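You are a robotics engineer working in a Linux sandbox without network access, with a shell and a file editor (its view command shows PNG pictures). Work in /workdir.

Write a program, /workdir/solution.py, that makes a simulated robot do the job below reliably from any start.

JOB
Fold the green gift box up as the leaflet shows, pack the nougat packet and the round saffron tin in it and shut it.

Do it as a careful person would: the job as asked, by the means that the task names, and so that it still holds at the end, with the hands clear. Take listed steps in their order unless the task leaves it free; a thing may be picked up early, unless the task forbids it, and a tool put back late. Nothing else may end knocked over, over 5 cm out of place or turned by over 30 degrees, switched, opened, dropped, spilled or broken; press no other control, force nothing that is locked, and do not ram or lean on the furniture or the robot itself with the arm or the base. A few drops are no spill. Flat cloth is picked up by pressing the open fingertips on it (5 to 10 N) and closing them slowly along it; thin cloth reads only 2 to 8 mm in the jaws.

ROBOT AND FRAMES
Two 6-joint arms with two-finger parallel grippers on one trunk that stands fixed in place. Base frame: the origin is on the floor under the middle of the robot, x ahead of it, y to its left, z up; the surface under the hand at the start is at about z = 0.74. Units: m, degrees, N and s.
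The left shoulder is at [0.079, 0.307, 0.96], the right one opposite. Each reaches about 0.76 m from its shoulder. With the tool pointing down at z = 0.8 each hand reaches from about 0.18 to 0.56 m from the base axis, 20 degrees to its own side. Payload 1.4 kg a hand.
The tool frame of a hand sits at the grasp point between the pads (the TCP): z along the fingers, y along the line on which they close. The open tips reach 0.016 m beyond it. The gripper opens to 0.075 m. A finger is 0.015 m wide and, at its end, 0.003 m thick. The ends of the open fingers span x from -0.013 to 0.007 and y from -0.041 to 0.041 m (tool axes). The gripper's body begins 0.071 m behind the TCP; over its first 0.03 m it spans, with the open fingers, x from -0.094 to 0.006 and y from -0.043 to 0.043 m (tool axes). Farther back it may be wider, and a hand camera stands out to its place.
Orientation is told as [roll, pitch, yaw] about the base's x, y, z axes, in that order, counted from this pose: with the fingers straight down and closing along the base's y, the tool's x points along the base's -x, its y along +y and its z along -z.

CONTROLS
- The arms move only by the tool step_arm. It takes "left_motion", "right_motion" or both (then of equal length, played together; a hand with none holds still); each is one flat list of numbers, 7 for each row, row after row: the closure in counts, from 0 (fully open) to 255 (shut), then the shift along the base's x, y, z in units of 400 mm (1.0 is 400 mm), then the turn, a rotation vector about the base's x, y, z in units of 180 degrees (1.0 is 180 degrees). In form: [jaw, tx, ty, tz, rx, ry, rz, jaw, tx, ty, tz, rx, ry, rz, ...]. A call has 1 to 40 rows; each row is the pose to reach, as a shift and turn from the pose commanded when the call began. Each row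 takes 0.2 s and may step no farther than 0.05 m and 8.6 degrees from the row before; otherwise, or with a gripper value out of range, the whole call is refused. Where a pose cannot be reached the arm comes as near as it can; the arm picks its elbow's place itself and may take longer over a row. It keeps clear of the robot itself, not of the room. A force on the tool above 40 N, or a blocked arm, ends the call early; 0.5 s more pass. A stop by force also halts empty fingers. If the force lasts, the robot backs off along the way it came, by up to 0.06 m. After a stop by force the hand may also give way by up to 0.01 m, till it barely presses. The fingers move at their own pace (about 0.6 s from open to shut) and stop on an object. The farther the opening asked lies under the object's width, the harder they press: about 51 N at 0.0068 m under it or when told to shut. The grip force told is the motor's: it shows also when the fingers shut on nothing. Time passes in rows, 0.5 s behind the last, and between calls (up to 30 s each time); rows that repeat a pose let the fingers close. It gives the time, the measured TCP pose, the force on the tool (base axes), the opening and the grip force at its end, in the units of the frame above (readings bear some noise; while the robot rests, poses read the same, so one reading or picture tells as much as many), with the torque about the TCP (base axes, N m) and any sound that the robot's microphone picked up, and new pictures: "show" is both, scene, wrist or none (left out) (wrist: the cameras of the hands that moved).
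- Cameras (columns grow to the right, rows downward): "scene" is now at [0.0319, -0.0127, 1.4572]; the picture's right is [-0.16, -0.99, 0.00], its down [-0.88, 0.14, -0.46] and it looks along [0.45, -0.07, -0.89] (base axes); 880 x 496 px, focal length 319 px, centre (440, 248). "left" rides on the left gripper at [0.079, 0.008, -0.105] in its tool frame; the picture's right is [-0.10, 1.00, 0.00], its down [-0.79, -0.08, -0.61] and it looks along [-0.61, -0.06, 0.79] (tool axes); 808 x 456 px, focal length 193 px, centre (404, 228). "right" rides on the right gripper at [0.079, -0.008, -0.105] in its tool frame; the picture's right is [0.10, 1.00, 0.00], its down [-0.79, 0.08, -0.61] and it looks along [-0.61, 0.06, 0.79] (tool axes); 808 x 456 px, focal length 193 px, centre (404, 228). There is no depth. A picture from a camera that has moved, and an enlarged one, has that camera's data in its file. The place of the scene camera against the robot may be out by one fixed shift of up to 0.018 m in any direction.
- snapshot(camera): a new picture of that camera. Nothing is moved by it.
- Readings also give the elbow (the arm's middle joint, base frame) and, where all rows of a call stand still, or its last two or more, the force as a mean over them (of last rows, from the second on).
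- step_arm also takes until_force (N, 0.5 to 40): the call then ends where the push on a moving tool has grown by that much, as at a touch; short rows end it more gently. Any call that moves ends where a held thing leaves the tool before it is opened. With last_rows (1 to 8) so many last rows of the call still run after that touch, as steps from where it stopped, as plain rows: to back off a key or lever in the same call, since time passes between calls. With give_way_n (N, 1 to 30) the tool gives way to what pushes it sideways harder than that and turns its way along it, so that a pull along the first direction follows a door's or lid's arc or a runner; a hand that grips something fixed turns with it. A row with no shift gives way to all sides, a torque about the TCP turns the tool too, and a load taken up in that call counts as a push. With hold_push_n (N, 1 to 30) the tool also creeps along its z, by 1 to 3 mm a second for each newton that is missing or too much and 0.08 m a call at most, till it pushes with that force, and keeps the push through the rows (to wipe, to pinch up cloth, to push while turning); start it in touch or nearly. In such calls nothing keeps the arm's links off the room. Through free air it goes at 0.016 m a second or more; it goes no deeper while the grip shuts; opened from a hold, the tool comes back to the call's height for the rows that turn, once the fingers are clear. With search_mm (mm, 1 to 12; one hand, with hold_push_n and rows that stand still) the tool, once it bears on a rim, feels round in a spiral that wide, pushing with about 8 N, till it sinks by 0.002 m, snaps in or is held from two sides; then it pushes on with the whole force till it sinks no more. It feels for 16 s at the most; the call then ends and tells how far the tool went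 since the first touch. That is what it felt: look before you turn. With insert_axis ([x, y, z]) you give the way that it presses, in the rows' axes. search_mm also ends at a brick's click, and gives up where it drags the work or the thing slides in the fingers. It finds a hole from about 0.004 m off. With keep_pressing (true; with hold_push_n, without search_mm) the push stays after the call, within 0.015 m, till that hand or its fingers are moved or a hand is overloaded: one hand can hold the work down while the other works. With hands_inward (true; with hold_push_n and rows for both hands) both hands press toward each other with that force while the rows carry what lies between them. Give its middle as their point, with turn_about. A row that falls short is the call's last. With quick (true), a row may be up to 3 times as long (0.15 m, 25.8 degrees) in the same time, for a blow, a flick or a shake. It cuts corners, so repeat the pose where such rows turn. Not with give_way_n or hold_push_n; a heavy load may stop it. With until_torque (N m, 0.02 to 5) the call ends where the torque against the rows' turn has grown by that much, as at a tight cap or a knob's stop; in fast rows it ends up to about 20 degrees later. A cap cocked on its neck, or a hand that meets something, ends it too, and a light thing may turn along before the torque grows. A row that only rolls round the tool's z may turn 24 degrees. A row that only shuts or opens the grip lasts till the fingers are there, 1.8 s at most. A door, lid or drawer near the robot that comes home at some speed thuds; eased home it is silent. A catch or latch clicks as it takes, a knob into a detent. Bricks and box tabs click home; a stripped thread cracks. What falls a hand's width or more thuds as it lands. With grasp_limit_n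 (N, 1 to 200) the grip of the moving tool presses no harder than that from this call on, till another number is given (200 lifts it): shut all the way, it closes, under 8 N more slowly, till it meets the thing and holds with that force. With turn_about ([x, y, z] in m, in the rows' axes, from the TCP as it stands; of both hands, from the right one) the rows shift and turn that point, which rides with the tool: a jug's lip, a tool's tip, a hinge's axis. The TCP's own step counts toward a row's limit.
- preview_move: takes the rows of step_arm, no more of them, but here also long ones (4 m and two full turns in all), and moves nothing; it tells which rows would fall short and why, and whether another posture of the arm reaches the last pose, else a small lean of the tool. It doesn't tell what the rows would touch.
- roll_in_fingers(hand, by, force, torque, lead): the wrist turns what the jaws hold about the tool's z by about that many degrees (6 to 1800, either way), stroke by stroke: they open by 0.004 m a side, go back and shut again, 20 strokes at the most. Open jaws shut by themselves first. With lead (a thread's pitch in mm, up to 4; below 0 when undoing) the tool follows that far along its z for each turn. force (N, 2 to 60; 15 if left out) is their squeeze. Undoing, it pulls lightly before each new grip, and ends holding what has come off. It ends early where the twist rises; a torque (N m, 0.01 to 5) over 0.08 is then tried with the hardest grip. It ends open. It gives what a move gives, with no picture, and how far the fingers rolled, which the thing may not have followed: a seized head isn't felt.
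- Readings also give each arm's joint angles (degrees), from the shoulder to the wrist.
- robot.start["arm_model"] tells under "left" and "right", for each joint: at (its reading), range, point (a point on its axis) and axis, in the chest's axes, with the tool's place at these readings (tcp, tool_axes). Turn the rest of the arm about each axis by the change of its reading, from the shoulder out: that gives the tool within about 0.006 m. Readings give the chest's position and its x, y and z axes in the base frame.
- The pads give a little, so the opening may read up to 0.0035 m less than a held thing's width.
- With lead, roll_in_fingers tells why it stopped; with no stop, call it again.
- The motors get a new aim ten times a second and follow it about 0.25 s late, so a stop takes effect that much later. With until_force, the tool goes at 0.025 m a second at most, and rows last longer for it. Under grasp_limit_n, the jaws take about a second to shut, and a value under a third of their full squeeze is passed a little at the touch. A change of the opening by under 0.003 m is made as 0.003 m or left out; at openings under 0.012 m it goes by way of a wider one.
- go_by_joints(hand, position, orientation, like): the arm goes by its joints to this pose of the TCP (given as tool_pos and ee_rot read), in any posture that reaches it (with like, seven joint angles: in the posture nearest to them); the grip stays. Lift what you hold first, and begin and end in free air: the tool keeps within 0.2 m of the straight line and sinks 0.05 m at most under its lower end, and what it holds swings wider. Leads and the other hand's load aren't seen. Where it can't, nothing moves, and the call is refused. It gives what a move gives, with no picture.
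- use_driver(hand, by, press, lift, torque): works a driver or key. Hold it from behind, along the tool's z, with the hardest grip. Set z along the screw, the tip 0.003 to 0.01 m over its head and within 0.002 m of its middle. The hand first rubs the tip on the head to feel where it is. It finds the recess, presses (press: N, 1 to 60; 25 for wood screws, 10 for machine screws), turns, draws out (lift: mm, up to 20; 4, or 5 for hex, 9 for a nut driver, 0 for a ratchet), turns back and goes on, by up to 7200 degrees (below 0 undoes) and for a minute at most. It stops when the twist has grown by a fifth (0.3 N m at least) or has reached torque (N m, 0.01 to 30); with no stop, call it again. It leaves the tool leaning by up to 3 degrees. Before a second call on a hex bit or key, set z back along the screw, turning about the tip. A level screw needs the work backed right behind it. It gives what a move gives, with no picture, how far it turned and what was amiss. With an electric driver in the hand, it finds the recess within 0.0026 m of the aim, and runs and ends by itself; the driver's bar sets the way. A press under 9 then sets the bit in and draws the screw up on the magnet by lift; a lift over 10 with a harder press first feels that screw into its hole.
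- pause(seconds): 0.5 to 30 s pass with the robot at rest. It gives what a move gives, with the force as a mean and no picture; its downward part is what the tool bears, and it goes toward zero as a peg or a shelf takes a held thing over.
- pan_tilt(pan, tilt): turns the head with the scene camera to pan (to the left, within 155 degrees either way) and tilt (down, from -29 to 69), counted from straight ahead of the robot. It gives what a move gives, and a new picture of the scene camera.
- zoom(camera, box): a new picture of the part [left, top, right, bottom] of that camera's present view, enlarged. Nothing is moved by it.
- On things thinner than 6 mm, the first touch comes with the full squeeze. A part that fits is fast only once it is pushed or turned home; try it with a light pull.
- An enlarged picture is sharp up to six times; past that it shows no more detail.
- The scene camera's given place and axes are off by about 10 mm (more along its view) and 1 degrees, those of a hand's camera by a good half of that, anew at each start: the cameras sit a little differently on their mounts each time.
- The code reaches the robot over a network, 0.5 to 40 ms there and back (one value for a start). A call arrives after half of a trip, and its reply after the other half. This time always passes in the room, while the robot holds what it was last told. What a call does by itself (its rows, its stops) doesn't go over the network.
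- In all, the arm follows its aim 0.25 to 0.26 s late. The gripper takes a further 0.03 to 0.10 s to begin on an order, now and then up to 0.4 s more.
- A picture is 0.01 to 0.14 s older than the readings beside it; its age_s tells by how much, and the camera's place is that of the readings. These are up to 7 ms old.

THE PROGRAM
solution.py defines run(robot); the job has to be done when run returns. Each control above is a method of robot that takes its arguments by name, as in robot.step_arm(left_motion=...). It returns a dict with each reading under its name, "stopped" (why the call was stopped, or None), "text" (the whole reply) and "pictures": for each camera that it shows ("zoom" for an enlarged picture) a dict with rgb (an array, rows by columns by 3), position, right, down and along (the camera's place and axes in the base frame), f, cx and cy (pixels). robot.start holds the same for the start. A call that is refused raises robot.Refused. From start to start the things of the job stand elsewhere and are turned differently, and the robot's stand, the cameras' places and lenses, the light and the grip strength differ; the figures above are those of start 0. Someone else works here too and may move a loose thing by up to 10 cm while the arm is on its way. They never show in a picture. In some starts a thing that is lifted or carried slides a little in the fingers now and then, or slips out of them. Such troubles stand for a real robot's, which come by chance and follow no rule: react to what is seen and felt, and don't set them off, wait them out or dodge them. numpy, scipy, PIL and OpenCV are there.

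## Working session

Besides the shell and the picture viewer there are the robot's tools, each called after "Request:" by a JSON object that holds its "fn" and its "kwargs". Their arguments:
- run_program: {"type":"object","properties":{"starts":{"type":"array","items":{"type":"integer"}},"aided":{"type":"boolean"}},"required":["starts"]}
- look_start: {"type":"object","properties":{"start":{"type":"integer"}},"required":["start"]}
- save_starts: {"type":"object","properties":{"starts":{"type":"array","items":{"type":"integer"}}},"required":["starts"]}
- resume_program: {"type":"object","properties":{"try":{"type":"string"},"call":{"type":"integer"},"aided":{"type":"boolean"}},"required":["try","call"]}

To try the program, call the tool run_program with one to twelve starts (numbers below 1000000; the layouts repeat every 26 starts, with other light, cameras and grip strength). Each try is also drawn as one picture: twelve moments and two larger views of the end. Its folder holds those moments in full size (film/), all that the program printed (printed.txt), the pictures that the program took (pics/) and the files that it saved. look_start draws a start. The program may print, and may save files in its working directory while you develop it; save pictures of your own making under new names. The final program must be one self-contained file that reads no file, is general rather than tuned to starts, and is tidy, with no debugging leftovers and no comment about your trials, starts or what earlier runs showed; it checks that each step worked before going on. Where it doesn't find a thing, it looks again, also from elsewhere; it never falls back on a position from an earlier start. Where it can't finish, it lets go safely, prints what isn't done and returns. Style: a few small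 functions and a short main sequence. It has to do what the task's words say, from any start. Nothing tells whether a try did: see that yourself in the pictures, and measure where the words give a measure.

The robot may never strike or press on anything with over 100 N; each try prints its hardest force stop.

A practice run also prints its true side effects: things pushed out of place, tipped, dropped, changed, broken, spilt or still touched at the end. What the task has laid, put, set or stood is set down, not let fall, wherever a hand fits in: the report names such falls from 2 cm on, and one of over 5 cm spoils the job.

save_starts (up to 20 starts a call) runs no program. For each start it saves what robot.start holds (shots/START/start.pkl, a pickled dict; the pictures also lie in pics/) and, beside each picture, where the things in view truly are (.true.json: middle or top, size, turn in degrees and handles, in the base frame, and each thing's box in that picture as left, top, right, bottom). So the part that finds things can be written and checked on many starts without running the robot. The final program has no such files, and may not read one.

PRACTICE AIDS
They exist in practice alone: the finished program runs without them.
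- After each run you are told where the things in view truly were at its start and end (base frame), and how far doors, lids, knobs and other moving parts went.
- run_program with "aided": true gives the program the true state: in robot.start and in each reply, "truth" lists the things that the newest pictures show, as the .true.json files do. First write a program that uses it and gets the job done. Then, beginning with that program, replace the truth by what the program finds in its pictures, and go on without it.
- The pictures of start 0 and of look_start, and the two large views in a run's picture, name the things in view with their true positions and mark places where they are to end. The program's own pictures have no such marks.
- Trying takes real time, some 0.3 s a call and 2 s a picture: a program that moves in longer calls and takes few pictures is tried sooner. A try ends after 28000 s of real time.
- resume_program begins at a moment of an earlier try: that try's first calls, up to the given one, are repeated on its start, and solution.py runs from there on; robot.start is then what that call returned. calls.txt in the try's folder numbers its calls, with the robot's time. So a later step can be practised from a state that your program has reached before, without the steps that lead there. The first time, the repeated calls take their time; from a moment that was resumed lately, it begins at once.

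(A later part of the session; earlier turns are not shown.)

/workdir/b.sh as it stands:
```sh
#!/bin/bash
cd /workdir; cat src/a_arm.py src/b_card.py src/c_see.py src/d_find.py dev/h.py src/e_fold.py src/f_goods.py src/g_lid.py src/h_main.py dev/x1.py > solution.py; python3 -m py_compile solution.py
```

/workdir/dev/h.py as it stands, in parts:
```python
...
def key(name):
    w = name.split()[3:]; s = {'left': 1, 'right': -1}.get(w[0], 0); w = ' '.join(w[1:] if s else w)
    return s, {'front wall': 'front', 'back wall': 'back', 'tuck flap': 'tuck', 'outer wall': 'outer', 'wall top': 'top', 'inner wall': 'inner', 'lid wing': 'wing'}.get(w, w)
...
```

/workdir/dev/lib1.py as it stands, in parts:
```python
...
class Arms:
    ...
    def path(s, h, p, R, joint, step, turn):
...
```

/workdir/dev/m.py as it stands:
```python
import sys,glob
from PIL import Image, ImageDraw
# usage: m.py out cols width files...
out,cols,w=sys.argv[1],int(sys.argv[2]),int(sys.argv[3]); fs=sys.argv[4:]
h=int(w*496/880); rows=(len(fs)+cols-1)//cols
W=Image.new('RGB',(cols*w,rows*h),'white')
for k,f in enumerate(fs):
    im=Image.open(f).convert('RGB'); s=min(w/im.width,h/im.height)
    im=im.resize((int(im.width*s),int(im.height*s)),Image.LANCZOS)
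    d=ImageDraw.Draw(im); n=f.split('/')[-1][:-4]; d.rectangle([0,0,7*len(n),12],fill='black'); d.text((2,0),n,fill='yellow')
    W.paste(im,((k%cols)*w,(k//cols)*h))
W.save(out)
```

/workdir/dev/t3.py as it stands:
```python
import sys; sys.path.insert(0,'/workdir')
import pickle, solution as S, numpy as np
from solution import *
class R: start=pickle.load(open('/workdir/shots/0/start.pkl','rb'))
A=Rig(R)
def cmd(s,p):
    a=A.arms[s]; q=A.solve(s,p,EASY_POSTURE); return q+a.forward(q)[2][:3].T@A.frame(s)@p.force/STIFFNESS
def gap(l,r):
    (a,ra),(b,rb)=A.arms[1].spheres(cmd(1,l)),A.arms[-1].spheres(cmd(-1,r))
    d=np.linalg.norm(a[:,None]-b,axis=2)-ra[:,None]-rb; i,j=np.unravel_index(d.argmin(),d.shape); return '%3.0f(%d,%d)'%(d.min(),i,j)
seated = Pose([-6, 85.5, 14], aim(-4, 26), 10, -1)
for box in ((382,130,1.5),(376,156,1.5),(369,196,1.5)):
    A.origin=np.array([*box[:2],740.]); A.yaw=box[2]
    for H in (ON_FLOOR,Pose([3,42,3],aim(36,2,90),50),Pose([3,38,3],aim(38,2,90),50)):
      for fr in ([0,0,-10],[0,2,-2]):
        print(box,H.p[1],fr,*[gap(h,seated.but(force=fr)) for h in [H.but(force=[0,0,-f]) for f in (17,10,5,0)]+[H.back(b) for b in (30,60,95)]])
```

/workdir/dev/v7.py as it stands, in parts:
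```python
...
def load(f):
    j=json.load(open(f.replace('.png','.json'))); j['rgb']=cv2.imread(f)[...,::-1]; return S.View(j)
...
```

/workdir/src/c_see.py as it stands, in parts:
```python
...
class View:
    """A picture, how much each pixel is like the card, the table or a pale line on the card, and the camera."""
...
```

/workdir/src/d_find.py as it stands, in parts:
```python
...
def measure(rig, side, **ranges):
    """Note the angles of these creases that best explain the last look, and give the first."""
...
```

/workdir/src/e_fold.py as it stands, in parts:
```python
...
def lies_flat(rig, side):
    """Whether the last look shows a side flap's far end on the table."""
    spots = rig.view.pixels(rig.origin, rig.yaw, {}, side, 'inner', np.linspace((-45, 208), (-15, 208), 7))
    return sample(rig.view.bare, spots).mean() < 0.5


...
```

```bash
cd /workdir && grep -h -A3 "roll_side.*w2[0-9] F" runs/12[46]_start*/log.txt | grep -v "^--" | cut -c1-170 | head -150
```

```text
T269 roll_side  Riw=65 box(-14,16,0)4 | l(-7,1,1) w49 F16 r(1,-2,1) w24 F3
  !270 ['stopped in row 9 (right hand): the held thing left the tool; the commanded pose is now the measured one']
  !271 ['heard: click, click']
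T273 roll_side  FW=87 Riw=100 Rtp=81 box(-14,15,0)4 | l(-8,1,2) w49 F16 r(1,3,5) w10 F7
T312 roll_side  Liw=59 box(-12,18,0)3 | l(-5,-4,1) w23 F8 r(-10,4,0) w50 F16
T315 roll_side  Liw=66 Ltp=94 box(-12,18,0)3 | l(-2,-7,10) w22 F15 r(-10,4,0) w50 F16
T317 roll_side  Liw=70 box(-12,18,0)3 | l(-2,-7,10) w22 F12 r(-10,4,0) w50 F16
T319 roll_side  Liw=76 Ltp=87 box(-12,18,0)3 | l(-2,-7,10) w20 F13 r(-10,4,0) w50 F16
  !327 ['heard: click, click']
L333 withdraw n272 moved(-9,7)-1 Liw=100 Ltp=80 box(-13,17,0)4 | 
== left 333 1273s
T274 roll_side  Riw=68 box(13,-3,0)-1 | l(-9,2,1) w50 F16 r(0,-1,1) w23 F5
T277 roll_side  Rbe=93 Rfe=93 Riw=88 Rtp=78 box(13,-3,0)-1 | l(-9,2,1) w50 F15 r(1,-3,10) w19 F8
T279 roll_side  Rbe=90 Rfe=90 Riw=111 Rtp=69 box(13,-3,0)-1 | l(-9,2,1) w50 F17 r(1,1,11) w10 F7
  !285 ['heard: click, click']
T320 roll_side  Liw=59 box(13,-2,0)-1 | l(-4,-1,0) w24 F5 r(-5,2,1) w49 F14
T323 roll_side  Liw=72 Ltp=90 box(13,-2,0)-1 | l(-3,-5,9) w22 F16 r(-6,3,0) w49 F15
T325 roll_side  Liw=77 Ltp=86 box(13,-2,0)-1 | l(-3,-5,10) w21 F14 r(-6,3,0) w49 F14
T327 roll_side  Lbe=93 Lfe=93 Liw=82 Ltp=83 box(13,-2,0)-1 | l(-3,-4,10) w19 F14 r(-6,3,0) w49 F14
  !332 ['heard: click, click']
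L338 withdraw n260 moved(0,0)-1 Lfe=90 Liw=99 Ltp=80 box(12,-3,0)-1 | 
T273 roll_side  Riw=66 box(0,2,0)0 | l(-7,1,1) w50 F15 r(1,-2,1) w23 F4
  !274 ['stopped in row 9 (right hand): the held thing left the tool; the commanded pose is now the measured one']
T277 roll_side  Riw=106 Rtp=74 | l(-7,2,1) w50 F15 r(3,3,5) w9 F8
  !283 ['heard: click, click']
T301 roll_side  Riw=62 box(9,5,0)1 | l(-8,0,2) w50 F16 r(2,-3,3) w24 F4
  !302 ['stopped in row 8 (right hand): the held thing left the tool; the commanded pose is now the measured one']
T305 roll_side  Riw=111 Rtp=69 box(9,4,0)1 | l(-8,0,2) w50 F16 r(2,2,9) w10 F10
  !311 ['heard: click, click']
T346 roll_side  Liw=60 box(8,4,0)1 | l(-4,-3,0) w24 F7 r(-10,2,1) w50 F15
T349 roll_side  Liw=82 Ltp=82 box(9,4,0)1 | l(-3,-7,9) w20 F18 r(-10,2,1) w50 F14
T351 roll_side  Liw=106 Ltp=74 box(9,4,0)1 | l(-1,0,8) w10 F12 r(-10,2,1) w50 F15
  !355 ['heard: click, click']
L361 withdraw n241 moved(0,2)-0 Liw=100 Ltp=80 box(9,4,0)0 | 
T274 roll_side  Riw=70 box(10,-2,0)-1 | l(-7,2,1) w50 F16 r(1,-1,-2) w22 F5
  !275 ['stopped in row 9 (right hand): the held thing left the tool; the commanded pose is now the measured one']
T278 roll_side  Riw=111 Rtp=69 box(10,-2,0)-1 | l(-7,1,1) w50 F16 r(1,1,7) w10 F9
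  !284 ['heard: click, click']
T319 roll_side  Liw=59 box(9,-1,0)0 | l(-5,-3,1) w23 F8 r(-7,4,0) w50 F16
T322 roll_side  Liw=72 Ltp=90 box(9,-2,0)0 | l(-4,-6,9) w21 F17 r(-8,4,0) w50 F16
T324 roll_side  Liw=106 Ltp=74 box(9,-2,0)-1 | l(-2,1,9) w10 F12 r(-8,4,0) w50 F15
  !325 ['heard: click, click']
L334 withdraw n269 moved(0,2)-0 Liw=100 Ltp=80 box(9,-1,0)-0 | 
T293 roll_side  Riw=71 Rtp=90 box(9,-3,0)0 | l(-10,2,1) w50 F17 r(-1,-3,2) w23 F4
  !294 ['stopped in row 9 (right hand): the held thing left the tool; the commanded pose is now the measured one']
T297 roll_side  Riw=102 Rtp=78 box(9,-4,0)0 | l(-9,1,1) w50 F17 r(-1,1,3) w10 F7
  !302 ['heard: click, click']
T337 roll_side  Liw=72 Ltp=89 box(9,-2,0)-0 | l(-5,-2,-3) w22 F12 r(-8,4,1) w49 F14
  !338 ['stopped in row 8 (left hand): the held thing left the tool; the commanded pose is now the measured one']
T341 roll_side  Liw=109 Ltp=72 box(9,-2,0)-0 | l(-4,-1,3) w9 F11 r(-9,4,0) w50 F17
  !347 ['heard: click, click']
T269 roll_side  Riw=66 box(-1,6,0)1 | l(-7,3,1) w46 F14 r(2,-2,2) w24 F4
T272 roll_side  Riw=109 Rtp=71 box(-1,6,0)1 | l(-7,3,1) w46 F16 r(2,1,9) w10 F9
  !277 ['heard: click, click']
L283 withdraw n290 moved(1,-1)1 Riw=100 Rtp=80 box(-1,6,0)2 | 
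T313 roll_side  Liw=59 box(-1,7,0)1 | l(-3,-3,1) w24 F5 r(-8,6,0) w46 F14
T316 roll_side  Liw=67 Ltp=93 box(-1,7,0)1 | l(-2,-7,9) w23 F15 r(-7,5,0) w46 F14
T318 roll_side  Liw=79 Ltp=84 box(-1,7,0)1 | l(-1,-6,10) w20 F14 r(-8,6,0) w46 F14
T320 roll_side  Liw=112 Ltp=68 box(0,6,0)1 | l(1,-1,10) w9 F12 r(-7,7,0) w46 F14
  !325 ['heard: click, click']
L331 withdraw n291 moved(0,1)-0 Liw=99 Ltp=80 box(-1,8,0)1 | 
T269 roll_side  Riw=68 box(6,-7,0)-2 | l(-9,1,2) w47 F15 r(1,-3,2) w23 F3
T272 roll_side  Riw=110 Rtp=70 box(6,-7,0)-2 | l(-8,1,2) w47 F15 r(2,1,9) w10 F9
  !278 ['heard: click, click']
L284 withdraw n266 moved(3,-1)1 Riw=99 Rtp=80 box(6,-7,0)-2 | 
T314 roll_side  Liw=59 box(4,-7,0)-2 | l(-3,-3,-1) w25 F4 r(-6,5,0) w47 F14
T317 roll_side  Liw=73 Ltp=89 box(4,-7,0)-2 | l(-3,-6,8) w22 F16 r(-6,5,0) w47 F15
T319 roll_side  Liw=111 Ltp=69 box(4,-7,0)-3 | l(-1,1,8) w10 F10 r(-5,6,0) w47 F12
  !324 ['heard: click, click']
L330 withdraw n265 moved(0,0)-0 Liw=99 Ltp=80 box(4,-7,0)-2 | 
T276 roll_side  Riw=67 Rtp=93 box(16,-6,0)-1 | l(-8,3,1) w47 F14 r(0,-2,1) w24 F3
  !277 ['stopped in row 8 (right hand): the held thing left the tool; the commanded pose is now the measured one']
T280 roll_side  Riw=111 Rtp=69 box(16,-6,0)-1 | l(-8,3,1) w47 F15 r(1,1,7) w9 F8
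  !286 ['heard: click, click']
T322 roll_side  Liw=60 box(14,-6,0)-0 | l(-5,-3,0) w23 F9 r(-9,7,0) w47 F15
T325 roll_side  Liw=70 Ltp=91 box(14,-6,0)-0 | l(-5,-6,10) w22 F19 r(-9,7,0) w47 F15
T327 roll_side  Liw=78 Ltp=86 box(14,-6,0)-0 | l(-4,-5,10) w20 F17 r(-9,7,0) w47 F16
T329 roll_side  Liw=106 Ltp=74 box(15,-6,0)-1 | l(-3,0,10) w9 F13 r(-9,8,0) w47 F16
  !333 ['heard: click, click']
L339 withdraw n274 moved(0,3)-0 Liw=100 Ltp=80 box(15,-6,0)-1 | 
T283 roll_side  Riw=66 box(0,2,0)-0 | l(-8,1,2) w47 F16 r(-1,-1,1) w23 F5
T286 roll_side  Rbe=93 Rfe=93 Riw=82 Rtp=83 box(0,2,0)-0 | l(-8,1,2) w47 F15 r(-1,-4,10) w20 F9
T288 roll_side  Rbe=90 Rfe=90 Riw=111 Rtp=69 box(0,2,0)-0 | l(-8,1,2) w47 F16 r(0,1,11) w10 F5
  !293 ['heard: click, click']
L299 withdraw n304 moved(0,0)0 Riw=100 Rtp=79 box(1,2,0)-0 | 
T329 roll_side  Liw=59 box(0,2,0)-0 | l(-4,-4,1) w23 F7 r(-6,5,0) w46 F14
T332 roll_side  Liw=67 Ltp=93 box(0,2,0)-0 | l(-3,-7,10) w22 F17 r(-6,5,-1) w46 F14
T334 roll_side  Liw=70 box(0,2,0)-0 | l(-2,-7,11) w22 F13 r(-6,5,0) w46 F15
T336 roll_side  Liw=79 Ltp=85 box(0,2,0)-0 | l(-2,-6,10) w20 F15 r(-6,5,0) w46 F14
  !341 ['heard: click, click']
L347 withdraw n258 moved(-7,2)-1 Liw=99 Ltp=80 box(-1,3,0)-1 | 
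== left 347 954s
T276 roll_side  Riw=68 box(-1,3,0)-0 | l(-8,0,2) w47 F14 r(2,-2,1) w23 F3
  !277 ['stopped in row 9 (left hand): the force on the tool passed its limit at 40 N (the readings are from after the stop); the commanded pose is now the measured on
TROUBLE a move ended early: stopped in row 9 (left hand): the force on the tool passed its limit at 40 N (the readings ['make_side:1106', 'roll_side:1073', 'move:272', 's
L285 withdraw n253 moved(-1,-1)-0 Riw=107[100] Rtp=70[80] box(1,2,0)-0 | 
T297 roll_side  Riw=80 Rtp=38 box(0,2,0)-0 | l(-9,3,1) w47 F16 r(13,-33,36) w24 F13
T300 roll_side  Riw=88 Row=72 Rtp=32 box(0,2,0)-0 | l(-9,3,1) w47 F15 r(14,-28,42) w0 F18
  !311 ['stopped in row 4 (right hand): the force on the tool passed its limit at 210 N (the readings are from after the stop); the commanded pose is now the measured 
TROUBLE a move ended early: stopped in row 4 (right hand): the force on the tool passed its limit at 210 N (the readin ['make_side:1107', 'click_side:1090', 'move:272', '
T336 roll_side  Riw=81 Rtp=38 box(0,2,0)1 | l(-7,1,1) w46 F15 r(13,-32,35) w24 F12
T339 roll_side  Rbe=109 Riw=89 Row=73 Rtp=31 box(0,2,0)1 | l(-7,1,1) w46 F15 r(14,-27,41) w0 F16
  !347 ['stopped in row 4 (right hand): the force on the tool passed its limit at 105 N (the readings are from after the stop); the commanded pose is now the measured 
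TROUBLE a move ended early: stopped in row 4 (right hand): the force on the tool passed its limit at 105 N (the readin ['make_side:1107', 'click_side:1090', 'move:272', '
T372 roll_side  Rbe=92 Rfe=95 Riw=73 Rtp=46 box(0,2,0)1 | l(-7,2,1) w46 F15 r(13,-16,37) w24 F18
T375 roll_side  Riw=86 Row=59 Rtp=34 box(0,2,0)1 | l(-7,2,1) w46 F15 r(17,-19,47) w0 F22
L392 withdraw n225 moved(-26,-46)-6 Rbe=88 Rfe=87 Riw=62[100] Row=50[90] Rtp=48[80] box(-1,3,0)1 | 
RETRY make_side -1
T412 roll_side  Rbe=114 Rfe=103 Riw=73 Row=60 Rtp=46 box(0,2,0)-0 | l(-7,3,1) w46 F15 r(15,-20,38) w24 F16
T415 roll_side  Rfe=97 Riw=83 Rtp=36 box(0,2,0)-0 | l(-7,3,1) w46 F15 r(17,-20,46) w0 F19
L432 withdraw n233 moved(-23,-44)-3 LID=-21[-15] Rbe=87 Rfe=87 Riw=62[100] Row=52[90] Rtp=48[80] box(0,3,0)0 | 
RETRY make_side -1
T452 roll_side  Rbe=109 Rfe=98 Riw=72 Row=58 Rtp=47 box(0,2,0)1 | l(-6,1,1) w46 F14 r(14,-18,38) w24 F17
T455 roll_side  Rbe=112 Riw=84 Rtp=35 box(0,2,0)1 | l(-7,1,1) w46 F14 r(18,-20,47) w0 F21
L472 withdraw n235 moved(-24,-43)-3 LID=-22[-15] Rbe=87 Rfe=87 Riw=62[100] Row=52[90] Rtp=47[80] box(0,3,0)0 | 
RETRY make_side -1
T284 roll_side  Riw=67 box(1,-8,0)-2 | l(-9,0,1) w47 F14 r(-1,-2,1) w24 F4
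T287 roll_side  Riw=111 Rtp=69 box(1,-7,0)-2 | l(-9,0,1) w47 F15 r(0,2,8) w10 F9
  !293 ['heard: click, click']
L299 withdraw n258 moved(3,-2)1 Riw=99 Rtp=80 box(1,-6,0)-2 | 
T329 roll_side  Liw=59 box(0,-6,0)-1 | l(-3,-2,1) w24 F6 r(-5,6,0) w47 F13
T332 roll_side  Liw=68 Ltp=92 box(0,-6,0)-1 | l(-2,-6,10) w22 F15 r(-5,6,0) w47 F14
T334 roll_side  Liw=82 Ltp=83 box(0,-6,0)-1 | l(-2,-5,10) w20 F13 r(-5,6,0) w47 F15
T336 roll_side  Liw=112 Ltp=68 box(1,-7,0)-2 | l(-1,1,10) w10 F12 r(-5,6,0) w47 F14
  !341 ['heard: click, click']
L347 withdraw n249 moved(1,0)-1 Liw=99 Ltp=80 box(0,-7,0)-2 | 
T278 roll_side  Riw=64 Rtp=95 box(10,-13,0)-2 | l(-9,3,1) w47 F15 r(-1,-1,1) w24 F5
  !279 ['heard: click, click', 'stopped in row 9 (right hand): the held thing left the tool; the commanded pose is now the measured one']
T282 roll_side  Riw=100 Rtp=80 box(10,-13,0)-2 | l(-9,2,1) w47 F16 r(1,4,3) w10 F7
L292 withdraw n271 moved(1,-4)1 box(9,-13,0)-2 | 
T322 roll_side  Liw=59 box(7,-12,0)-2 | l(-5,-3,1) w23 F9 r(-6,8,0) w46 F15
T325 roll_side  Liw=72 Ltp=90 box(7,-13,0)-2 | l(-4,-7,9) w21 F20 r(-6,8,0) w46 F15
T327 roll_side  Liw=77 Ltp=86 box(7,-13,0)-2 | l(-3,-6,10) w20 F17 r(-6,8,0) w46 F16
T329 roll_side  Liw=84 Ltp=82 box(7,-13,0)-2 | l(-4,-6,10) w19 F17 r(-6,8,0) w46 F16
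  !335 ['heard: click, click']
L341 withdraw n256 moved(-3,2)-2 Liw=98 box(7,-13,0)-2 | 
T269 roll_side  Riw=69 Rtp=91 box(5,-1,0)-1 | l(-7,2,2) w47 F15 r(1,-2,2) w23 F3
T272 roll_side  Riw=111 Rtp=69 box(5,-1,0)-1 | l(-7,2,2) w47 F16 r(1,0,10) w10 F8
  !278 ['heard: click, click']
L284 withdraw n285 moved(3,-1)1 Riw=100 Rtp=80 box(5,-1,0)-1 | 
T314 roll_side  Liw=59 box(5,0,0)-0 | l(-4,-2,2) w23 F7 r(-9,4,0) w47 F14
T317 roll_side  Liw=67 Ltp=93 box(5,0,0)-0 | l(-3,-7,11) w22 F16 r(-9,4,0) w47 F13
T319 roll_side  Liw=75 Ltp=88 box(5,0,0)-0 | l(-3,-6,11) w21 F12 r(-9,4,0) w47 F14
T321 roll_side  Lbe=94 Lfe=94 Liw=83 Ltp=82 box(5,0,0)-1 | l(-2,-5,12) w19 F15 r(-9,4,0) w47 F15
  !327 ['heard: click, click']
L333 withdraw n271 moved(-7,0)-1 Lfe=90 Liw=100 box(4,0,0)-0 | 
```

```bash
cd /workdir && python3 dev/t3.py && grep -h "^berth" runs/12[46]_start*/log.txt | paste -sd' ' && ls -d runs/12[46]_start* | paste -sd' ' && cat dev/col.py | head -70
```

```text
(382, 130, 1.5) 36.0 [0, 0, -10]  55(3,9)  41(3,9)  31(3,9)  22(3,9)  27(3,9)  40(3,9)  62(3,9)
(382, 130, 1.5) 36.0 [0, 2, -2]  58(10,9)  52(2,2)  46(3,9)  36(3,9)  35(3,9)  43(3,9)  59(3,9)
(382, 130, 1.5) 42.0 [0, 0, -10]  60(3,9)  46(3,9)  37(3,9)  29(3,9)  35(3,9)  49(3,9)  71(3,9)
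(382, 130, 1.5) 42.0 [0, 2, -2]  66(10,9)  59(2,2)  51(3,9)  42(3,9)  43(3,9)  51(3,9)  69(3,9)
(382, 130, 1.5) 38.0 [0, 0, -10]  61(3,9)  47(3,9)  37(3,9)  29(3,9)  36(3,9)  50(3,9)  73(3,9)
(382, 130, 1.5) 38.0 [0, 2, -2]  67(3,4)  59(2,2)  51(3,9)  41(3,9)  44(3,9)  53(3,9)  71(3,9)
(376, 156, 1.5) 36.0 [0, 0, -10]  49(3,9)  36(3,9)  27(3,9)  20(3,9)  25(3,9)  39(3,9)  61(3,9)
(376, 156, 1.5) 36.0 [0, 2, -2]  56(10,9)  50(2,2)  43(3,9)  34(3,9)  34(3,9)  41(3,9)  58(3,9)
(376, 156, 1.5) 42.0 [0, 0, -10]  54(3,9)  42(3,9)  34(3,9)  26(3,9)  33(3,9)  47(3,9)  70(3,9)
(376, 156, 1.5) 42.0 [0, 2, -2]  64(10,9)  57(3,9)  48(3,9)  40(3,9)  41(3,9)  50(3,9)  67(3,9)
(376, 156, 1.5) 38.0 [0, 0, -10]  54(3,9)  42(3,9)  34(3,9)  26(3,9)  34(3,9)  49(3,9)  73(3,9)
(376, 156, 1.5) 38.0 [0, 2, -2]  64(3,4)  58(3,9)  48(3,9)  40(3,9)  42(3,9)  52(3,9)  70(3,9)
(369, 196, 1.5) 36.0 [0, 0, -10]  39(3,9)  29(3,9)  22(3,9)  16(3,9)  22(3,9)  37(3,9)  61(3,9)
(369, 196, 1.5) 36.0 [0, 2, -2]  53(10,9)  47(3,9)  39(3,9)  31(3,9)  31(3,9)  39(3,9)  57(3,9)
(369, 196, 1.5) 42.0 [0, 0, -10]  45(3,9)  35(3,9)  28(3,9)  23(3,9)  31(3,9)  46(3,9)  70(3,9)
(369, 196, 1.5) 42.0 [0, 2, -2]  61(2,2)  52(3,9)  45(3,9)  37(3,9)  39(3,9)  48(3,9)  66(3,9)
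(369, 196, 1.5) 38.0 [0, 0, -10]  45(3,9)  35(3,9)  28(3,9)  22(3,9)  32(3,9)  48(3,9)  72(3,9)
(369, 196, 1.5) 38.0 [0, 2, -2]  61(2,2)  52(3,9)  45(3,9)  37(3,9)  40(3,9)  50(3,9)  68(3,9)
berth (410,130) berth (410,141) berth (410,132) berth (392,130) berth (410,148) berth (394,130) berth (410,130) berth (410,130) berth (410,130) berth (410,130) berth (410,132) berth (410,131) berth (410,130) berth (410,130)
runs/124_start1 runs/124_start12 runs/124_start22 runs/124_start25 runs/124_start3 runs/124_start9 runs/126_start11 runs/126_start13 runs/126_start14 runs/126_start2 runs/126_start22 runs/126_start24 runs/126_start6 runs/126_start7
"""offline clearance of a hand (left-hand notation) to the card"""
import sys; sys.path.insert(0,'/workdir')
import numpy as np, cv2, pickle
import solution as S
from solution import *
def box(x,y,z,d=7):
    g=np.stack(np.meshgrid(*[np.linspace(a,b,int((b-a)/d)+2) for a,b in (x,y,z)]),-1).reshape(-1,3)
    return g[(np.isin(g[:,0],x))|np.isin(g[:,1],y)|np.isin(g[:,2],z)]
th=np.radians(np.arange(0,360,15))
BODY=np.vstack([box((-94,6),(-47,47),(-101,-71)), np.vstack([np.c_[-44+33*np.cos(th),33*np.sin(th),np.full(len(th),z)] for z in range(-190,-100,8)])])
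c=box((-22,22),(-22,22),(-22,5)); CAM=np.vstack([c@ry(-37.6).T+[79,0,-105], box((0,70),(-12,12),(-140,-125))])
def parts(p):
    tcp=p.p-p.axes@p.offset(); F=FINGER[::1]
    out={}
    for n,s in (('f+',1),('f-',-1)):
        f=F[F[:,1]*s>0]; fi=f.copy(); fi[:,1]=s*np.interp(-f[:,2],[0,25,68],[0,0,4])
        out[n]=np.vstack([f,fi])+[1.5,s*p.gap/2,16]
    out['body']=BODY; out['cam']=CAM
    return {k:tcp+v@p.axes.T for k,v in out.items()}
def poly_d(pts,poly):
    a=np.array(poly,float); b=np.roll(a,-1,0); d=b-a; L=(d*d).sum(1)+1e-9
    t=np.clip(((pts[:,None]-a)*d).sum(2)/L,0,1); dist=np.linalg.norm(pts[:,None]-a-t[...,None]*d,axis=2).min(1)
    y=pts[:,1,None]; cross=((a[:,1]>y)!=(b[:,1]>y))&(pts[:,0,None]<a[:,0]+(y-a[:,1])*d[:,0]/np.where(d[:,1]==0,1,d[:,1]))
    return np.where(cross.sum(1)%2,0,dist)
def chk(p,ang,far=None,lim=6,skip=(),world=None):
    P=parts(p); res={}
    for k,v in P.items():
        z=(v if world is None else v@world[0].T+world[1])[:,2].min()
        if z<lim: res['table/'+k]=z
        for sgn,an in ((1,ang),(-1,far or ang)):
            for n in PANELS:
                if n in skip and k[0]=='f': continue
                r,s=placed(n,an); q=(v*[1,sgn,1]-s)@r; q=q[np.abs(q[:,2]-1.5)<lim+2]
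                if len(q):
                    d=np.hypot(poly_d(q[:,:2],PANELS[n][3]),q[:,2]-1.5).min()-1.5
                    key=('~' if sgn<0 and n not in('floor','front','back','lid','tuck') else '')+n+'/'+k
                    if d<lim: res[key]=min(d,res.get(key,99))
    return ' '.join('%s:%.0f'%kv for kv in res.items())
class F_: start=pickle.load(open('/workdir/shots/0/start.pkl','rb'))
RIG=Rig(F_)
def room(side,poses,x=400,ys=(50,150,250),other=None):
    o=[]
    for y in ys:
        RIG.origin=np.array([x,y,740.])
        RIG.arms[-side].wanted=np.radians([-60,0,100,70,90,0]) if other is None else RIG.solve(-side,other,EASY_POSTURE)
        o.append(int(RIG.room({side:poses})))
    return o
def clear(p,ang,far=None,skip=(),cap=25,near=16):
    """least clearance of the hand, leaving out skipped panels for the fingers and the table near the tips"""
    P=parts(p); best=cap
    for k,v in P.items():
        if k[0]=='f': v=v[::3]
        w=v[np.linalg.norm(v-p.p,axis=1)>near] if k[0]=='f' else v
        best=min(best,w[:,2].min())
        for sgn,an in ((1,ang),(-1,far or ang)):
            for n in PANELS:
                if n in skip and k[0]=='f' and sgn>0: continue
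                r,s=placed(n,an); q=(w*[1,sgn,1]-s)@r; q=q[np.abs(q[:,2]-1.5)<best+1.5]
                if len(q): best=min(best,np.hypot(poly_d(q[:,:2],PANELS[n][3]),q[:,2]-1.5).min()-1.5)
    return best
def why(paths, origin):
    """which limit binds"""
    RIG.origin=np.array([*origin,740.]); o=[]; sp={}
    for s,p in paths.items():
        a=RIG.arms[s]; q=a.inverse(*RIG.tool(s,p),EASY_POSTURE)
        if q is None: return NAME[s][0]+' out'
        m=np.degrees(np.abs(a.limits-q[:,None]).min(1)); c,r=sp[s]=a.spheres(q)
        t=np.linalg.norm(np.maximum(c[:,[0,2]]-[160,875],0),axis=1)-r
        o.append('%s J%d:%.0f j3=%.0f tr%.0f'%(NAME[s][0],m.argmin()+1,m.min(),np.degrees(q[2]),t.min()))
    if len(sp)==2:
```

View /workdir/runs/126_start22/film/08_714s.png

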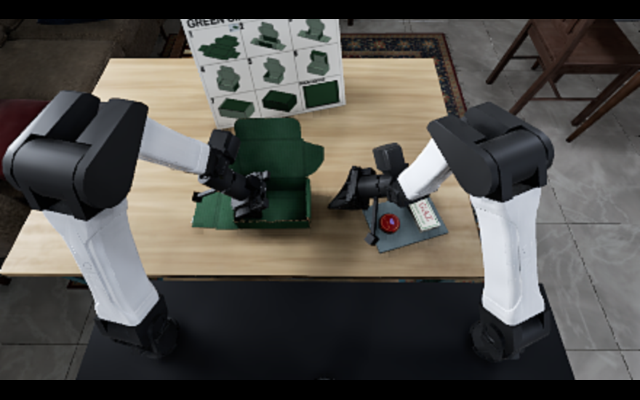

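```bash
cd /workdir && cat > solution.py <<'E'
def run(robot):
    print(robot.start['text'])
    r=robot.zoom(camera='scene', box=[250,130,530,330])
    robot.snapshot(camera='left'); robot.snapshot(camera='right')
E
```

```text
(no output)
```

Request:
{"fn": "resume_program", "kwargs": {"try": "126_start22", "call": 277, "aided": true}}

```text
start 22: the program ran to its end; ended at 689 s after 3 calls; force stops 1, the hardest at 40 N; side effects: gift box is still touched; gift box right inner is still touched; picture: runs/127_start22/film.png
truly, at the start (base frame, m): green gift box middle [0.345, 0.2, 0.741], turned -90.0 degrees; nougat packet middle [0.361, -0.256, 0.756], turned -163.0 degrees; green gift box inside top [0.349, 0.2, 0.743], turned -90.0 degrees; round saffron tin middle [0.334, -0.167, 0.756], turned -163.0 degrees; sweets board middle [0.347, -0.21, 0.744], turned -163.0 degrees; green gift box front wall middle [0.259, 0.2, 0.741], turned to 0.0 degrees (shut 90.0, open 0.0); green gift box right front ear middle [0.26, 0.085, 0.741], turned to -0.0 degrees (shut 90.0, open 0.0); green gift box right inner wall middle [0.345, 0.012, 0.741], turned to 0.0 degrees (shut 90.0, open 0.0); green gift box right outer wall middle [0.345, 0.077, 0.741], turned to -0.0 degrees (shut 90.0, open 0.0); green gift box right wall top middle [0.345, 0.044, 0.741], turned to 0.0 degrees (shut 90.0, open 0.0); green gift box back wall middle [0.431, 0.2, 0.741], turned to -0.0 degrees (shut 90.0, open 0.0); green gift box right back ear middle [0.43, 0.085, 0.741], turned to 0.0 degrees (shut 90.0, open 0.0); green gift box left front ear middle [0.26, 0.315, 0.741], turned to -0.0 degrees (shut 90.0, open 0.0); green gift box left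 outer wall middle [0.345, 0.323, 0.741], turned to -0.0 degrees (shut 90.0, open 0.0); green gift box left back ear middle [0.43, 0.315, 0.741], turned to 0.0 degrees (shut 90.0, open 0.0); green gift box left wall top middle [0.345, 0.356, 0.741], turned to 0.0 degrees (shut 90.0, open 0.0)
truly, at the end (base frame, m): green gift box middle [0.382, 0.133, 0.741], turned -88.0 degrees; nougat packet middle [0.361, -0.256, 0.756], turned -163.0 degrees; green gift box inside top [0.386, 0.133, 0.743], turned -88.0 degrees; round saffron tin middle [0.332, -0.167, 0.756], turned -164.0 degrees; green gift box right inner wall middle [0.384, 0.047, 0.774], turned to 107.3 degrees (shut 90.0, open 0.0); green gift box right outer wall middle [0.384, 0.039, 0.771], turned to 89.7 degrees (shut 90.0, open 0.0); green gift box right wall top middle [0.384, 0.043, 0.802], turned to 69.7 degrees (shut 90.0, open 0.0); green gift box right front ear middle [0.35, 0.042, 0.772], turned to 89.5 degrees (shut 90.0, open 0.0); green gift box left front ear middle [0.344, 0.225, 0.772], turned to 83.2 degrees (shut 90.0, open 0.0); green gift box left back ear middle [0.413, 0.227, 0.772], turned to 82.1 degrees (shut 90.0, open 0.0); green gift box front wall middle [0.322, 0.131, 0.771], turned to 84.7 degrees (shut 90.0, open 0.0); green gift box back wall middle [0.441, 0.135, 0.771], turned to 84.7 degrees (shut 90.0, open 0.0); green gift box left outer wall middle [0.378, 0.256, 0.742], turned to 0.5 degrees (shut 90.0, open 0.0); green gift box left wall top middle [0.377, 0.289, 0.742], turned to 1.0 degrees (shut 90.0, open 0.0); green gift box right lid wing middle [0.471, 0.032, 0.85], turned to -3.8 degrees (shut 90.0, open 0.0); green gift box lid middle [0.467, 0.135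, 0.85], turned to -19.5 degrees (shut 90.0, open 0.0)
truly, parts that move: green gift box front wall turns from 90 (shut) to 0 (open) degrees: 0 at the start, 0 to 160.3 on the way, 84.7 at the end; green gift box right front ear turns from 90 (shut) to 0 (open) degrees: -0 at the start, -75.7 to 154.8 on the way, 89.5 at the end; green gift box right inner wall turns from 90 (shut) to 0 (open) degrees: 0 at the start, 0 to 107.3 on the way, 107.3 at the end; green gift box right outer wall turns from 90 (shut) to 0 (open) degrees: -0 at the start, -1.6 to 90.4 on the way, 89.7 at the end; green gift box right wall top turns from 90 (shut) to 0 (open) degrees: 0 at the start, -0.1 to 92 on the way, 69.7 at the end; green gift box back wall turns from 90 (shut) to 0 (open) degrees: -0 at the start, -0 to 162.3 on the way, 84.7 at the end; green gift box right back ear turns from 90 (shut) to 0 (open) degrees: 0 at the start, -78.1 to 157.4 on the way, 89.5 at the end; green gift box left front ear turns from 90 (shut) to 0 (open) degrees: -0 at the start, -75.7 to 159.8 on the way, 83.2 at the end
clock: 689.3
left_tool_pos: [0.3776, 0.1758, 0.7582]
left_ee_rot: [0.4, -34.1, -87.3]
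left_ft_force: [0.1, 0.0, 4.1]
left_mean force: [1.71, -0.62, 14.22]
left_torque: [0.0, 0.1, -0.06]
left_grip_width: 0.0468
left_grasp_force: 0.2
left_joint angles: [12.1, 29.4, 0.0, 125.6, 14.6, 57.3, -71.9]
left_elbow: [0.206, 0.268, 1.19]
right_tool_pos: [0.3757, 0.0436, 0.7807]
right_ee_rot: [-3.0, -25.4, 4.5]
right_ft_force: [-0.4, -0.1, 0.6]
right_mean force: [-2.29, 1.54, 6.64]
right_torque: [-0.02, -0.04, 0.0]
right_grip_width: 0.0176
right_grasp_force: 0.1
right_joint angles: [50.9, 45.9, 0.0, 87.1, 31.1, 110.2, 44.2]
right_elbow: [0.1919, -0.1371, 1.1439]
right joints allow a turn about the tool's z of: [70.0, -170.0]
chest position: [0.0, -0.0001, 0.9599]
chest axes: [[1.0, 0.0, 0.0001], [0.0, 1.0, 0.0], [-0.0001, 0.0, 1.0]]
head pan, tilt: [-0.1, 62.1]
stops so far: 1, the hardest at 40 N
stopped in row 9 (left hand): the force on the tool passed its limit at 40 N (the readings are from after the stop); the commanded pose is now the measured one
```

```bash
cd /workdir && ls runs/127_start22/pics; python3 dev/m.py /tmp/a.png 2 800 runs/127_start22/pics/*zoom*.png runs/127_start22/pics/*left.png runs/127_start22/pics/*right.png; cat runs/127_start22/printed.txt | head -40 | cut -c1-300
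```

```text
326_zoom.json
326_zoom.png
327_left.json
327_left.png
328_right.json
328_right.png
clock: 689.3
left_tool_pos: [0.3776, 0.1758, 0.7582]
left_ee_rot: [0.4, -34.1, -87.3]
left_ft_force: [0.1, 0.0, 4.1]
left_mean force: [1.71, -0.62, 14.22]
left_torque: [0.0, 0.1, -0.06]
left_grip_width: 0.0468
left_grasp_force: 0.2
left_joint angles: [12.1, 29.4, 0.0, 125.6, 14.6, 57.3, -71.9]
left_elbow: [0.206, 0.268, 1.19]
right_tool_pos: [0.3757, 0.0436, 0.7807]
right_ee_rot: [-3.0, -25.4, 4.5]
right_ft_force: [-0.4, -0.1, 0.6]
right_mean force: [-2.29, 1.54, 6.64]
right_torque: [-0.02, -0.04, 0.0]
right_grip_width: 0.0176
right_grasp_force: 0.1
right_joint angles: [50.9, 45.9, 0.0, 87.1, 31.1, 110.2, 44.2]
right_elbow: [0.1919, -0.1371, 1.1439]
right joints allow a turn about the tool's z of: [70.0, -170.0]
chest position: [0.0, -0.0001, 0.9599]
chest axes: [[1.0, 0.0, 0.0001], [0.0, 1.0, 0.0], [-0.0001, 0.0, 1.0]]
head pan, tilt: [-0.1, 62.1]
stops so far: 1, the hardest at 40 N
stopped in row 9 (left hand): the force on the tool passed its limit at 40 N (the readings are from after the stop); the commanded pose is now the measured one
```

View /tmp/a.png

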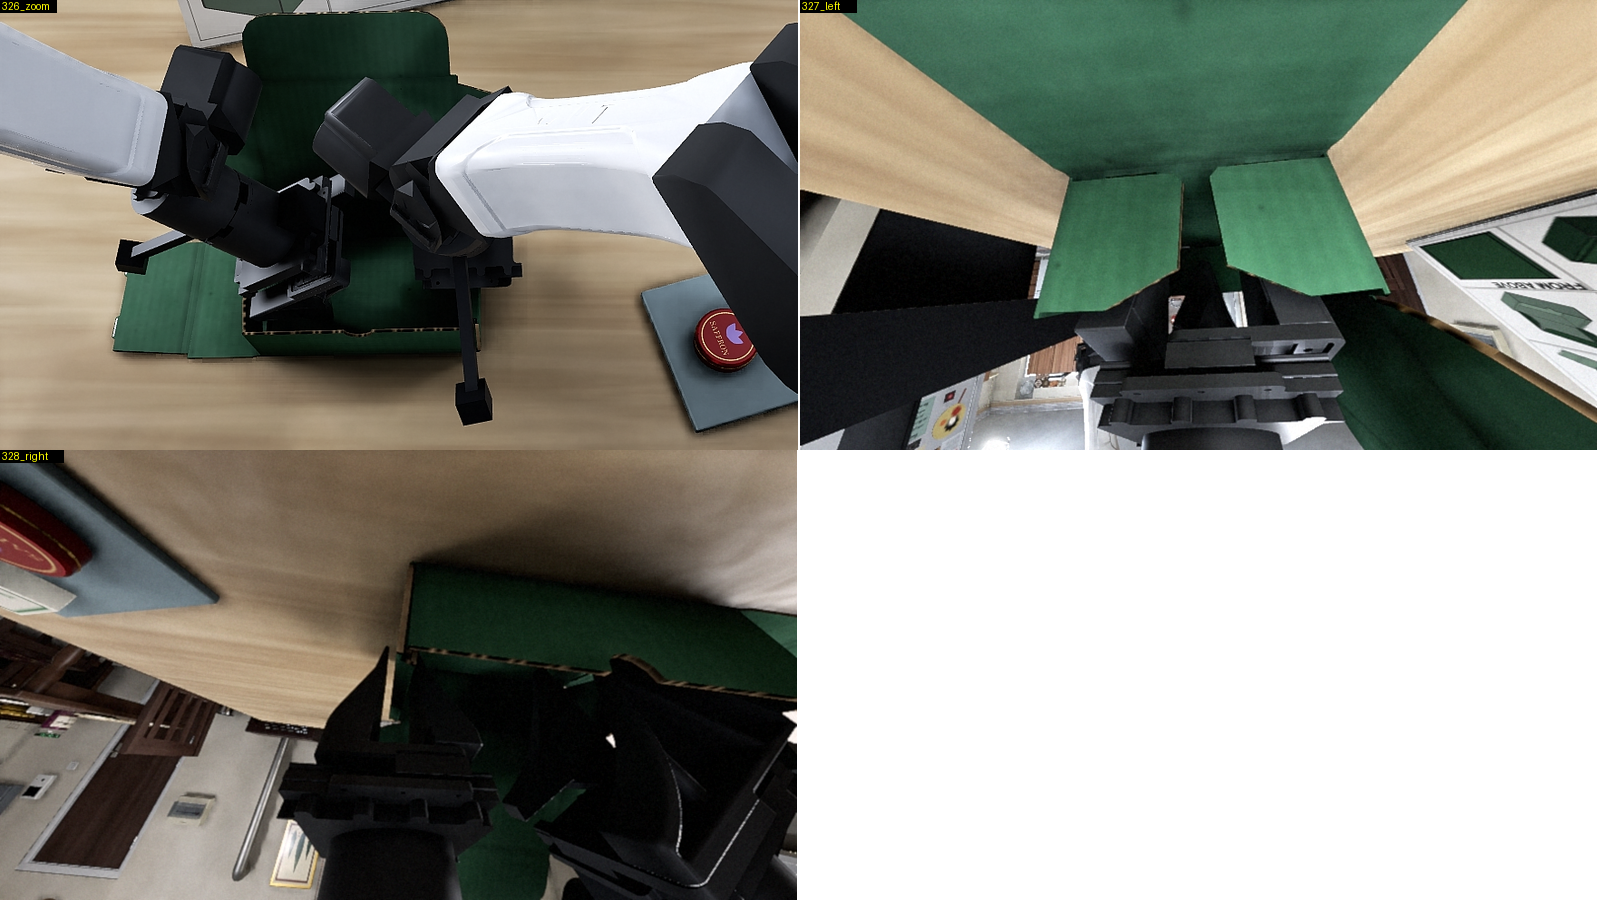

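```bash
cd /workdir && ./b.sh >/dev/null; cat > dev/v11.py <<'E'
import sys; sys.path.insert(0,'/workdir')
import pickle, time, glob, cv2, numpy as np, solution as S
from solution import *
S.DRY=True
class A(Rig):
    def __init__(s): pass
for f,side in [(a.split(':')[0],int(a.split(':')[1])) for a in sys.argv[1:]]:
    d=pickle.load(open('/workdir/runs/%s.pkl'%f,'rb')); r=A()
    r.view=View({**d['pic'],'rgb':cv2.imdecode(d['pic']['rgb'],-1)},d['cam']); r.origin,r.yaw,r.folds=d['after']; r.folds=dict(r.folds)
    t=time.time(); measure(r,side,outer=range(0,91,10),top=range(0,91,15),inner=range(0,106,15))
    tr={key(t['name']):t['now'] for t in d['truth'] if 'now' in t}
    print(f,d['where'],[r.folds[side,k] for k in('outer','top','inner')],[tr.get((side,k)) for k in('outer','top','inner')],'flat',lies_flat(r,side),'%.1fs'%(time.time()-t))
E
python3 dev/v11.py 126_start22/look{240,265,285,287,316,324,326,362,402,442}:-1 126_start24/look299:-1 126_start2/look284:-1 126_start13/look{283,331}:-1 126_start13/look331:1 2>&1 | tail -20; ls runs/126_start{13,2,24}/look[23]* | paste -sd' '
```

```text
126_start22/look240 hold_down [0, 0, 0] [0.2, None, None] flat True 1.1s
126_start22/look265 pry [10, 0, 0] [6.2, 7.0, 0.8] flat True 1.1s
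126_start22/look285 withdraw [90, 75, 45] [89.6, 69.7, 106.6] flat False 1.1s
126_start22/look287 hold_down [90, 90, 30] [89.6, None, 106.6] flat False 1.1s
126_start22/look316 withdraw [50, 60, 30] [48.8, 39.3, 60.4] flat True 1.1s
126_start22/look324 withdraw [50, 45, 45] [48.8, 39.3, 60.4] flat False 1.1s
126_start22/look326 hold_down [50, 45, 45] [48.8, None, None] flat False 1.1s
126_start22/look362 hold_down [50, 60, 30] [50.4, None, None] flat False 1.1s
126_start22/look402 hold_down [50, 45, 60] [None, None, 61.0] flat False 1.1s
126_start22/look442 hold_down [50, 45, 60] [None, None, 61.1] flat False 1.1s
126_start24/look299 withdraw [90, 75, 45] [89.6, 79.8, 99.4] flat False 1.1s
Traceback (most recent call last):
  File "/workdir/dev/v11.py", line 8, in <module>
    d=pickle.load(open('/workdir/runs/%s.pkl'%f,'rb')); r=A()
                  ~~~~^^^^^^^^^^^^^^^^^^^^^^^^^^^^^^^
FileNotFoundError: [Errno 2] No such file or directory: '/workdir/runs/126_start2/look284.pkl'
runs/126_start13/look209.pkl runs/126_start13/look211.pkl runs/126_start13/look231.pkl runs/126_start13/look233.pkl runs/126_start13/look249.pkl runs/126_start13/look258.pkl runs/126_start13/look284.pkl runs/126_start13/look292.pkl runs/126_start13/look294.pkl runs/126_start13/look303.pkl runs/126_start13/look330.pkl runs/126_start13/look359.pkl runs/126_start13/look390.pkl runs/126_start13/look398.pkl runs/126_start2/look201.pkl runs/126_start2/look203.pkl runs/126_start2/look223.pkl runs/126_start2/look225.pkl runs/126_start2/look245.pkl runs/126_start2/look247.pkl runs/126_start2/look263.pkl runs/126_start2/look272.pkl runs/126_start2/look299.pkl runs/126_start2/look307.pkl runs/126_start2/look309.pkl runs/126_start2/look318.pkl runs/126_start2/look347.pkl runs/126_start2/look376.pkl runs/126_start24/look216.pkl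 runs/126_start24/look224.pkl runs/126_start24/look226.pkl runs/126_start24/look246.pkl runs/126_start24/look248.pkl runs/126_start24/look264.pkl runs/126_start24/look273.pkl runs/126_start24/look299.pkl runs/126_start24/look307.pkl runs/126_start24/look309.pkl runs/126_start24/look318.pkl runs/126_start24/look347.pkl runs/126_start24/look376.pkl
```

```bash
cd /workdir && cat > dev/v11.py <<'E'
import sys; sys.path.insert(0,'/workdir')
import pickle, time, glob, cv2, numpy as np, solution as S
from solution import *
S.DRY=True
class A(Rig):
    def __init__(s): pass
def one(d,side):
    r=A(); r.view=View({**d['pic'],'rgb':cv2.imdecode(d['pic']['rgb'],-1)},d['cam']); r.origin,r.yaw,r.folds=d['after']; r.folds=dict(r.folds)
    measure(r,side,outer=range(0,91,5),top=range(0,91,15),inner=range(0,91,30))
    return '/'.join(str(r.folds[side,k]) for k in('outer','top','inner'))
for run in sorted(glob.glob('/workdir/runs/12[46]_start*')):
    L=[pickle.load(open(f,'rb')) for f in sorted(glob.glob(run+'/look*.pkl'))]; o=[]
    for i,d in enumerate(L):
        for side in (-1,1):
            if d['where']=='pry' and d['before'][2].get((side,'top'))==14:
                j=max(k for k in range(i) if L[k]['where']=='hold_down')
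                o+=['flat',one(L[j],side),'pried',one(d,side),'after',one(L[i+1],side)]
    print(run[-11:],*o)
E
python3 dev/v11.py
```

```text
/124_start1 flat 0/0/0 pried 0/15/0 after 90/60/60 flat 0/0/0 pried 0/15/0 after 90/30/90
124_start12 flat 0/0/0 pried 0/15/0 after 85/90/30 flat 0/0/0 pried 0/15/0 after 90/30/90
124_start22 flat 0/0/0 pried 10/0/0 after 90/60/60
124_start25 flat 0/0/0 pried 0/15/0 after 85/90/30 flat 0/0/0 pried 0/15/0 after 90/30/90
/124_start3 flat 0/0/0 pried 0/15/0 after 90/30/90 flat 0/0/0 pried 5/15/0 after 90/30/90
/124_start9 flat 0/0/0 pried 0/15/0 after 90/30/90 flat 0/0/0 pried 0/15/0 after 90/75/30
126_start11 flat 0/0/0 pried 0/15/0 after 85/90/30 flat 0/0/0 pried 5/15/0 after 90/30/90
126_start13 flat 0/0/0 pried 0/15/0 after 90/60/60 flat 0/0/0 pried 0/15/0 after 90/30/90
126_start14 flat 0/0/0 pried 0/15/0 after 90/30/90 flat 0/0/0 pried 0/15/0 after 90/30/90
/126_start2 flat 0/0/0 pried 0/15/0 after 85/90/30 flat 0/0/0 pried 0/15/0 after 90/30/90
126_start22 flat 0/0/0 pried 10/0/0 after 90/90/30
126_start24 flat 0/0/0 pried 0/15/0 after 90/60/60 flat 0/0/0 pried 0/15/0 after 90/75/30
/126_start6 flat 0/0/0 pried 0/15/0 after 85/90/30 flat 0/0/0 pried 0/15/0 after 90/30/90
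/126_start7 flat 0/0/0 pried 0/15/0 after 85/90/30 flat 0/0/0 pried 0/15/0 after 90/30/90
```

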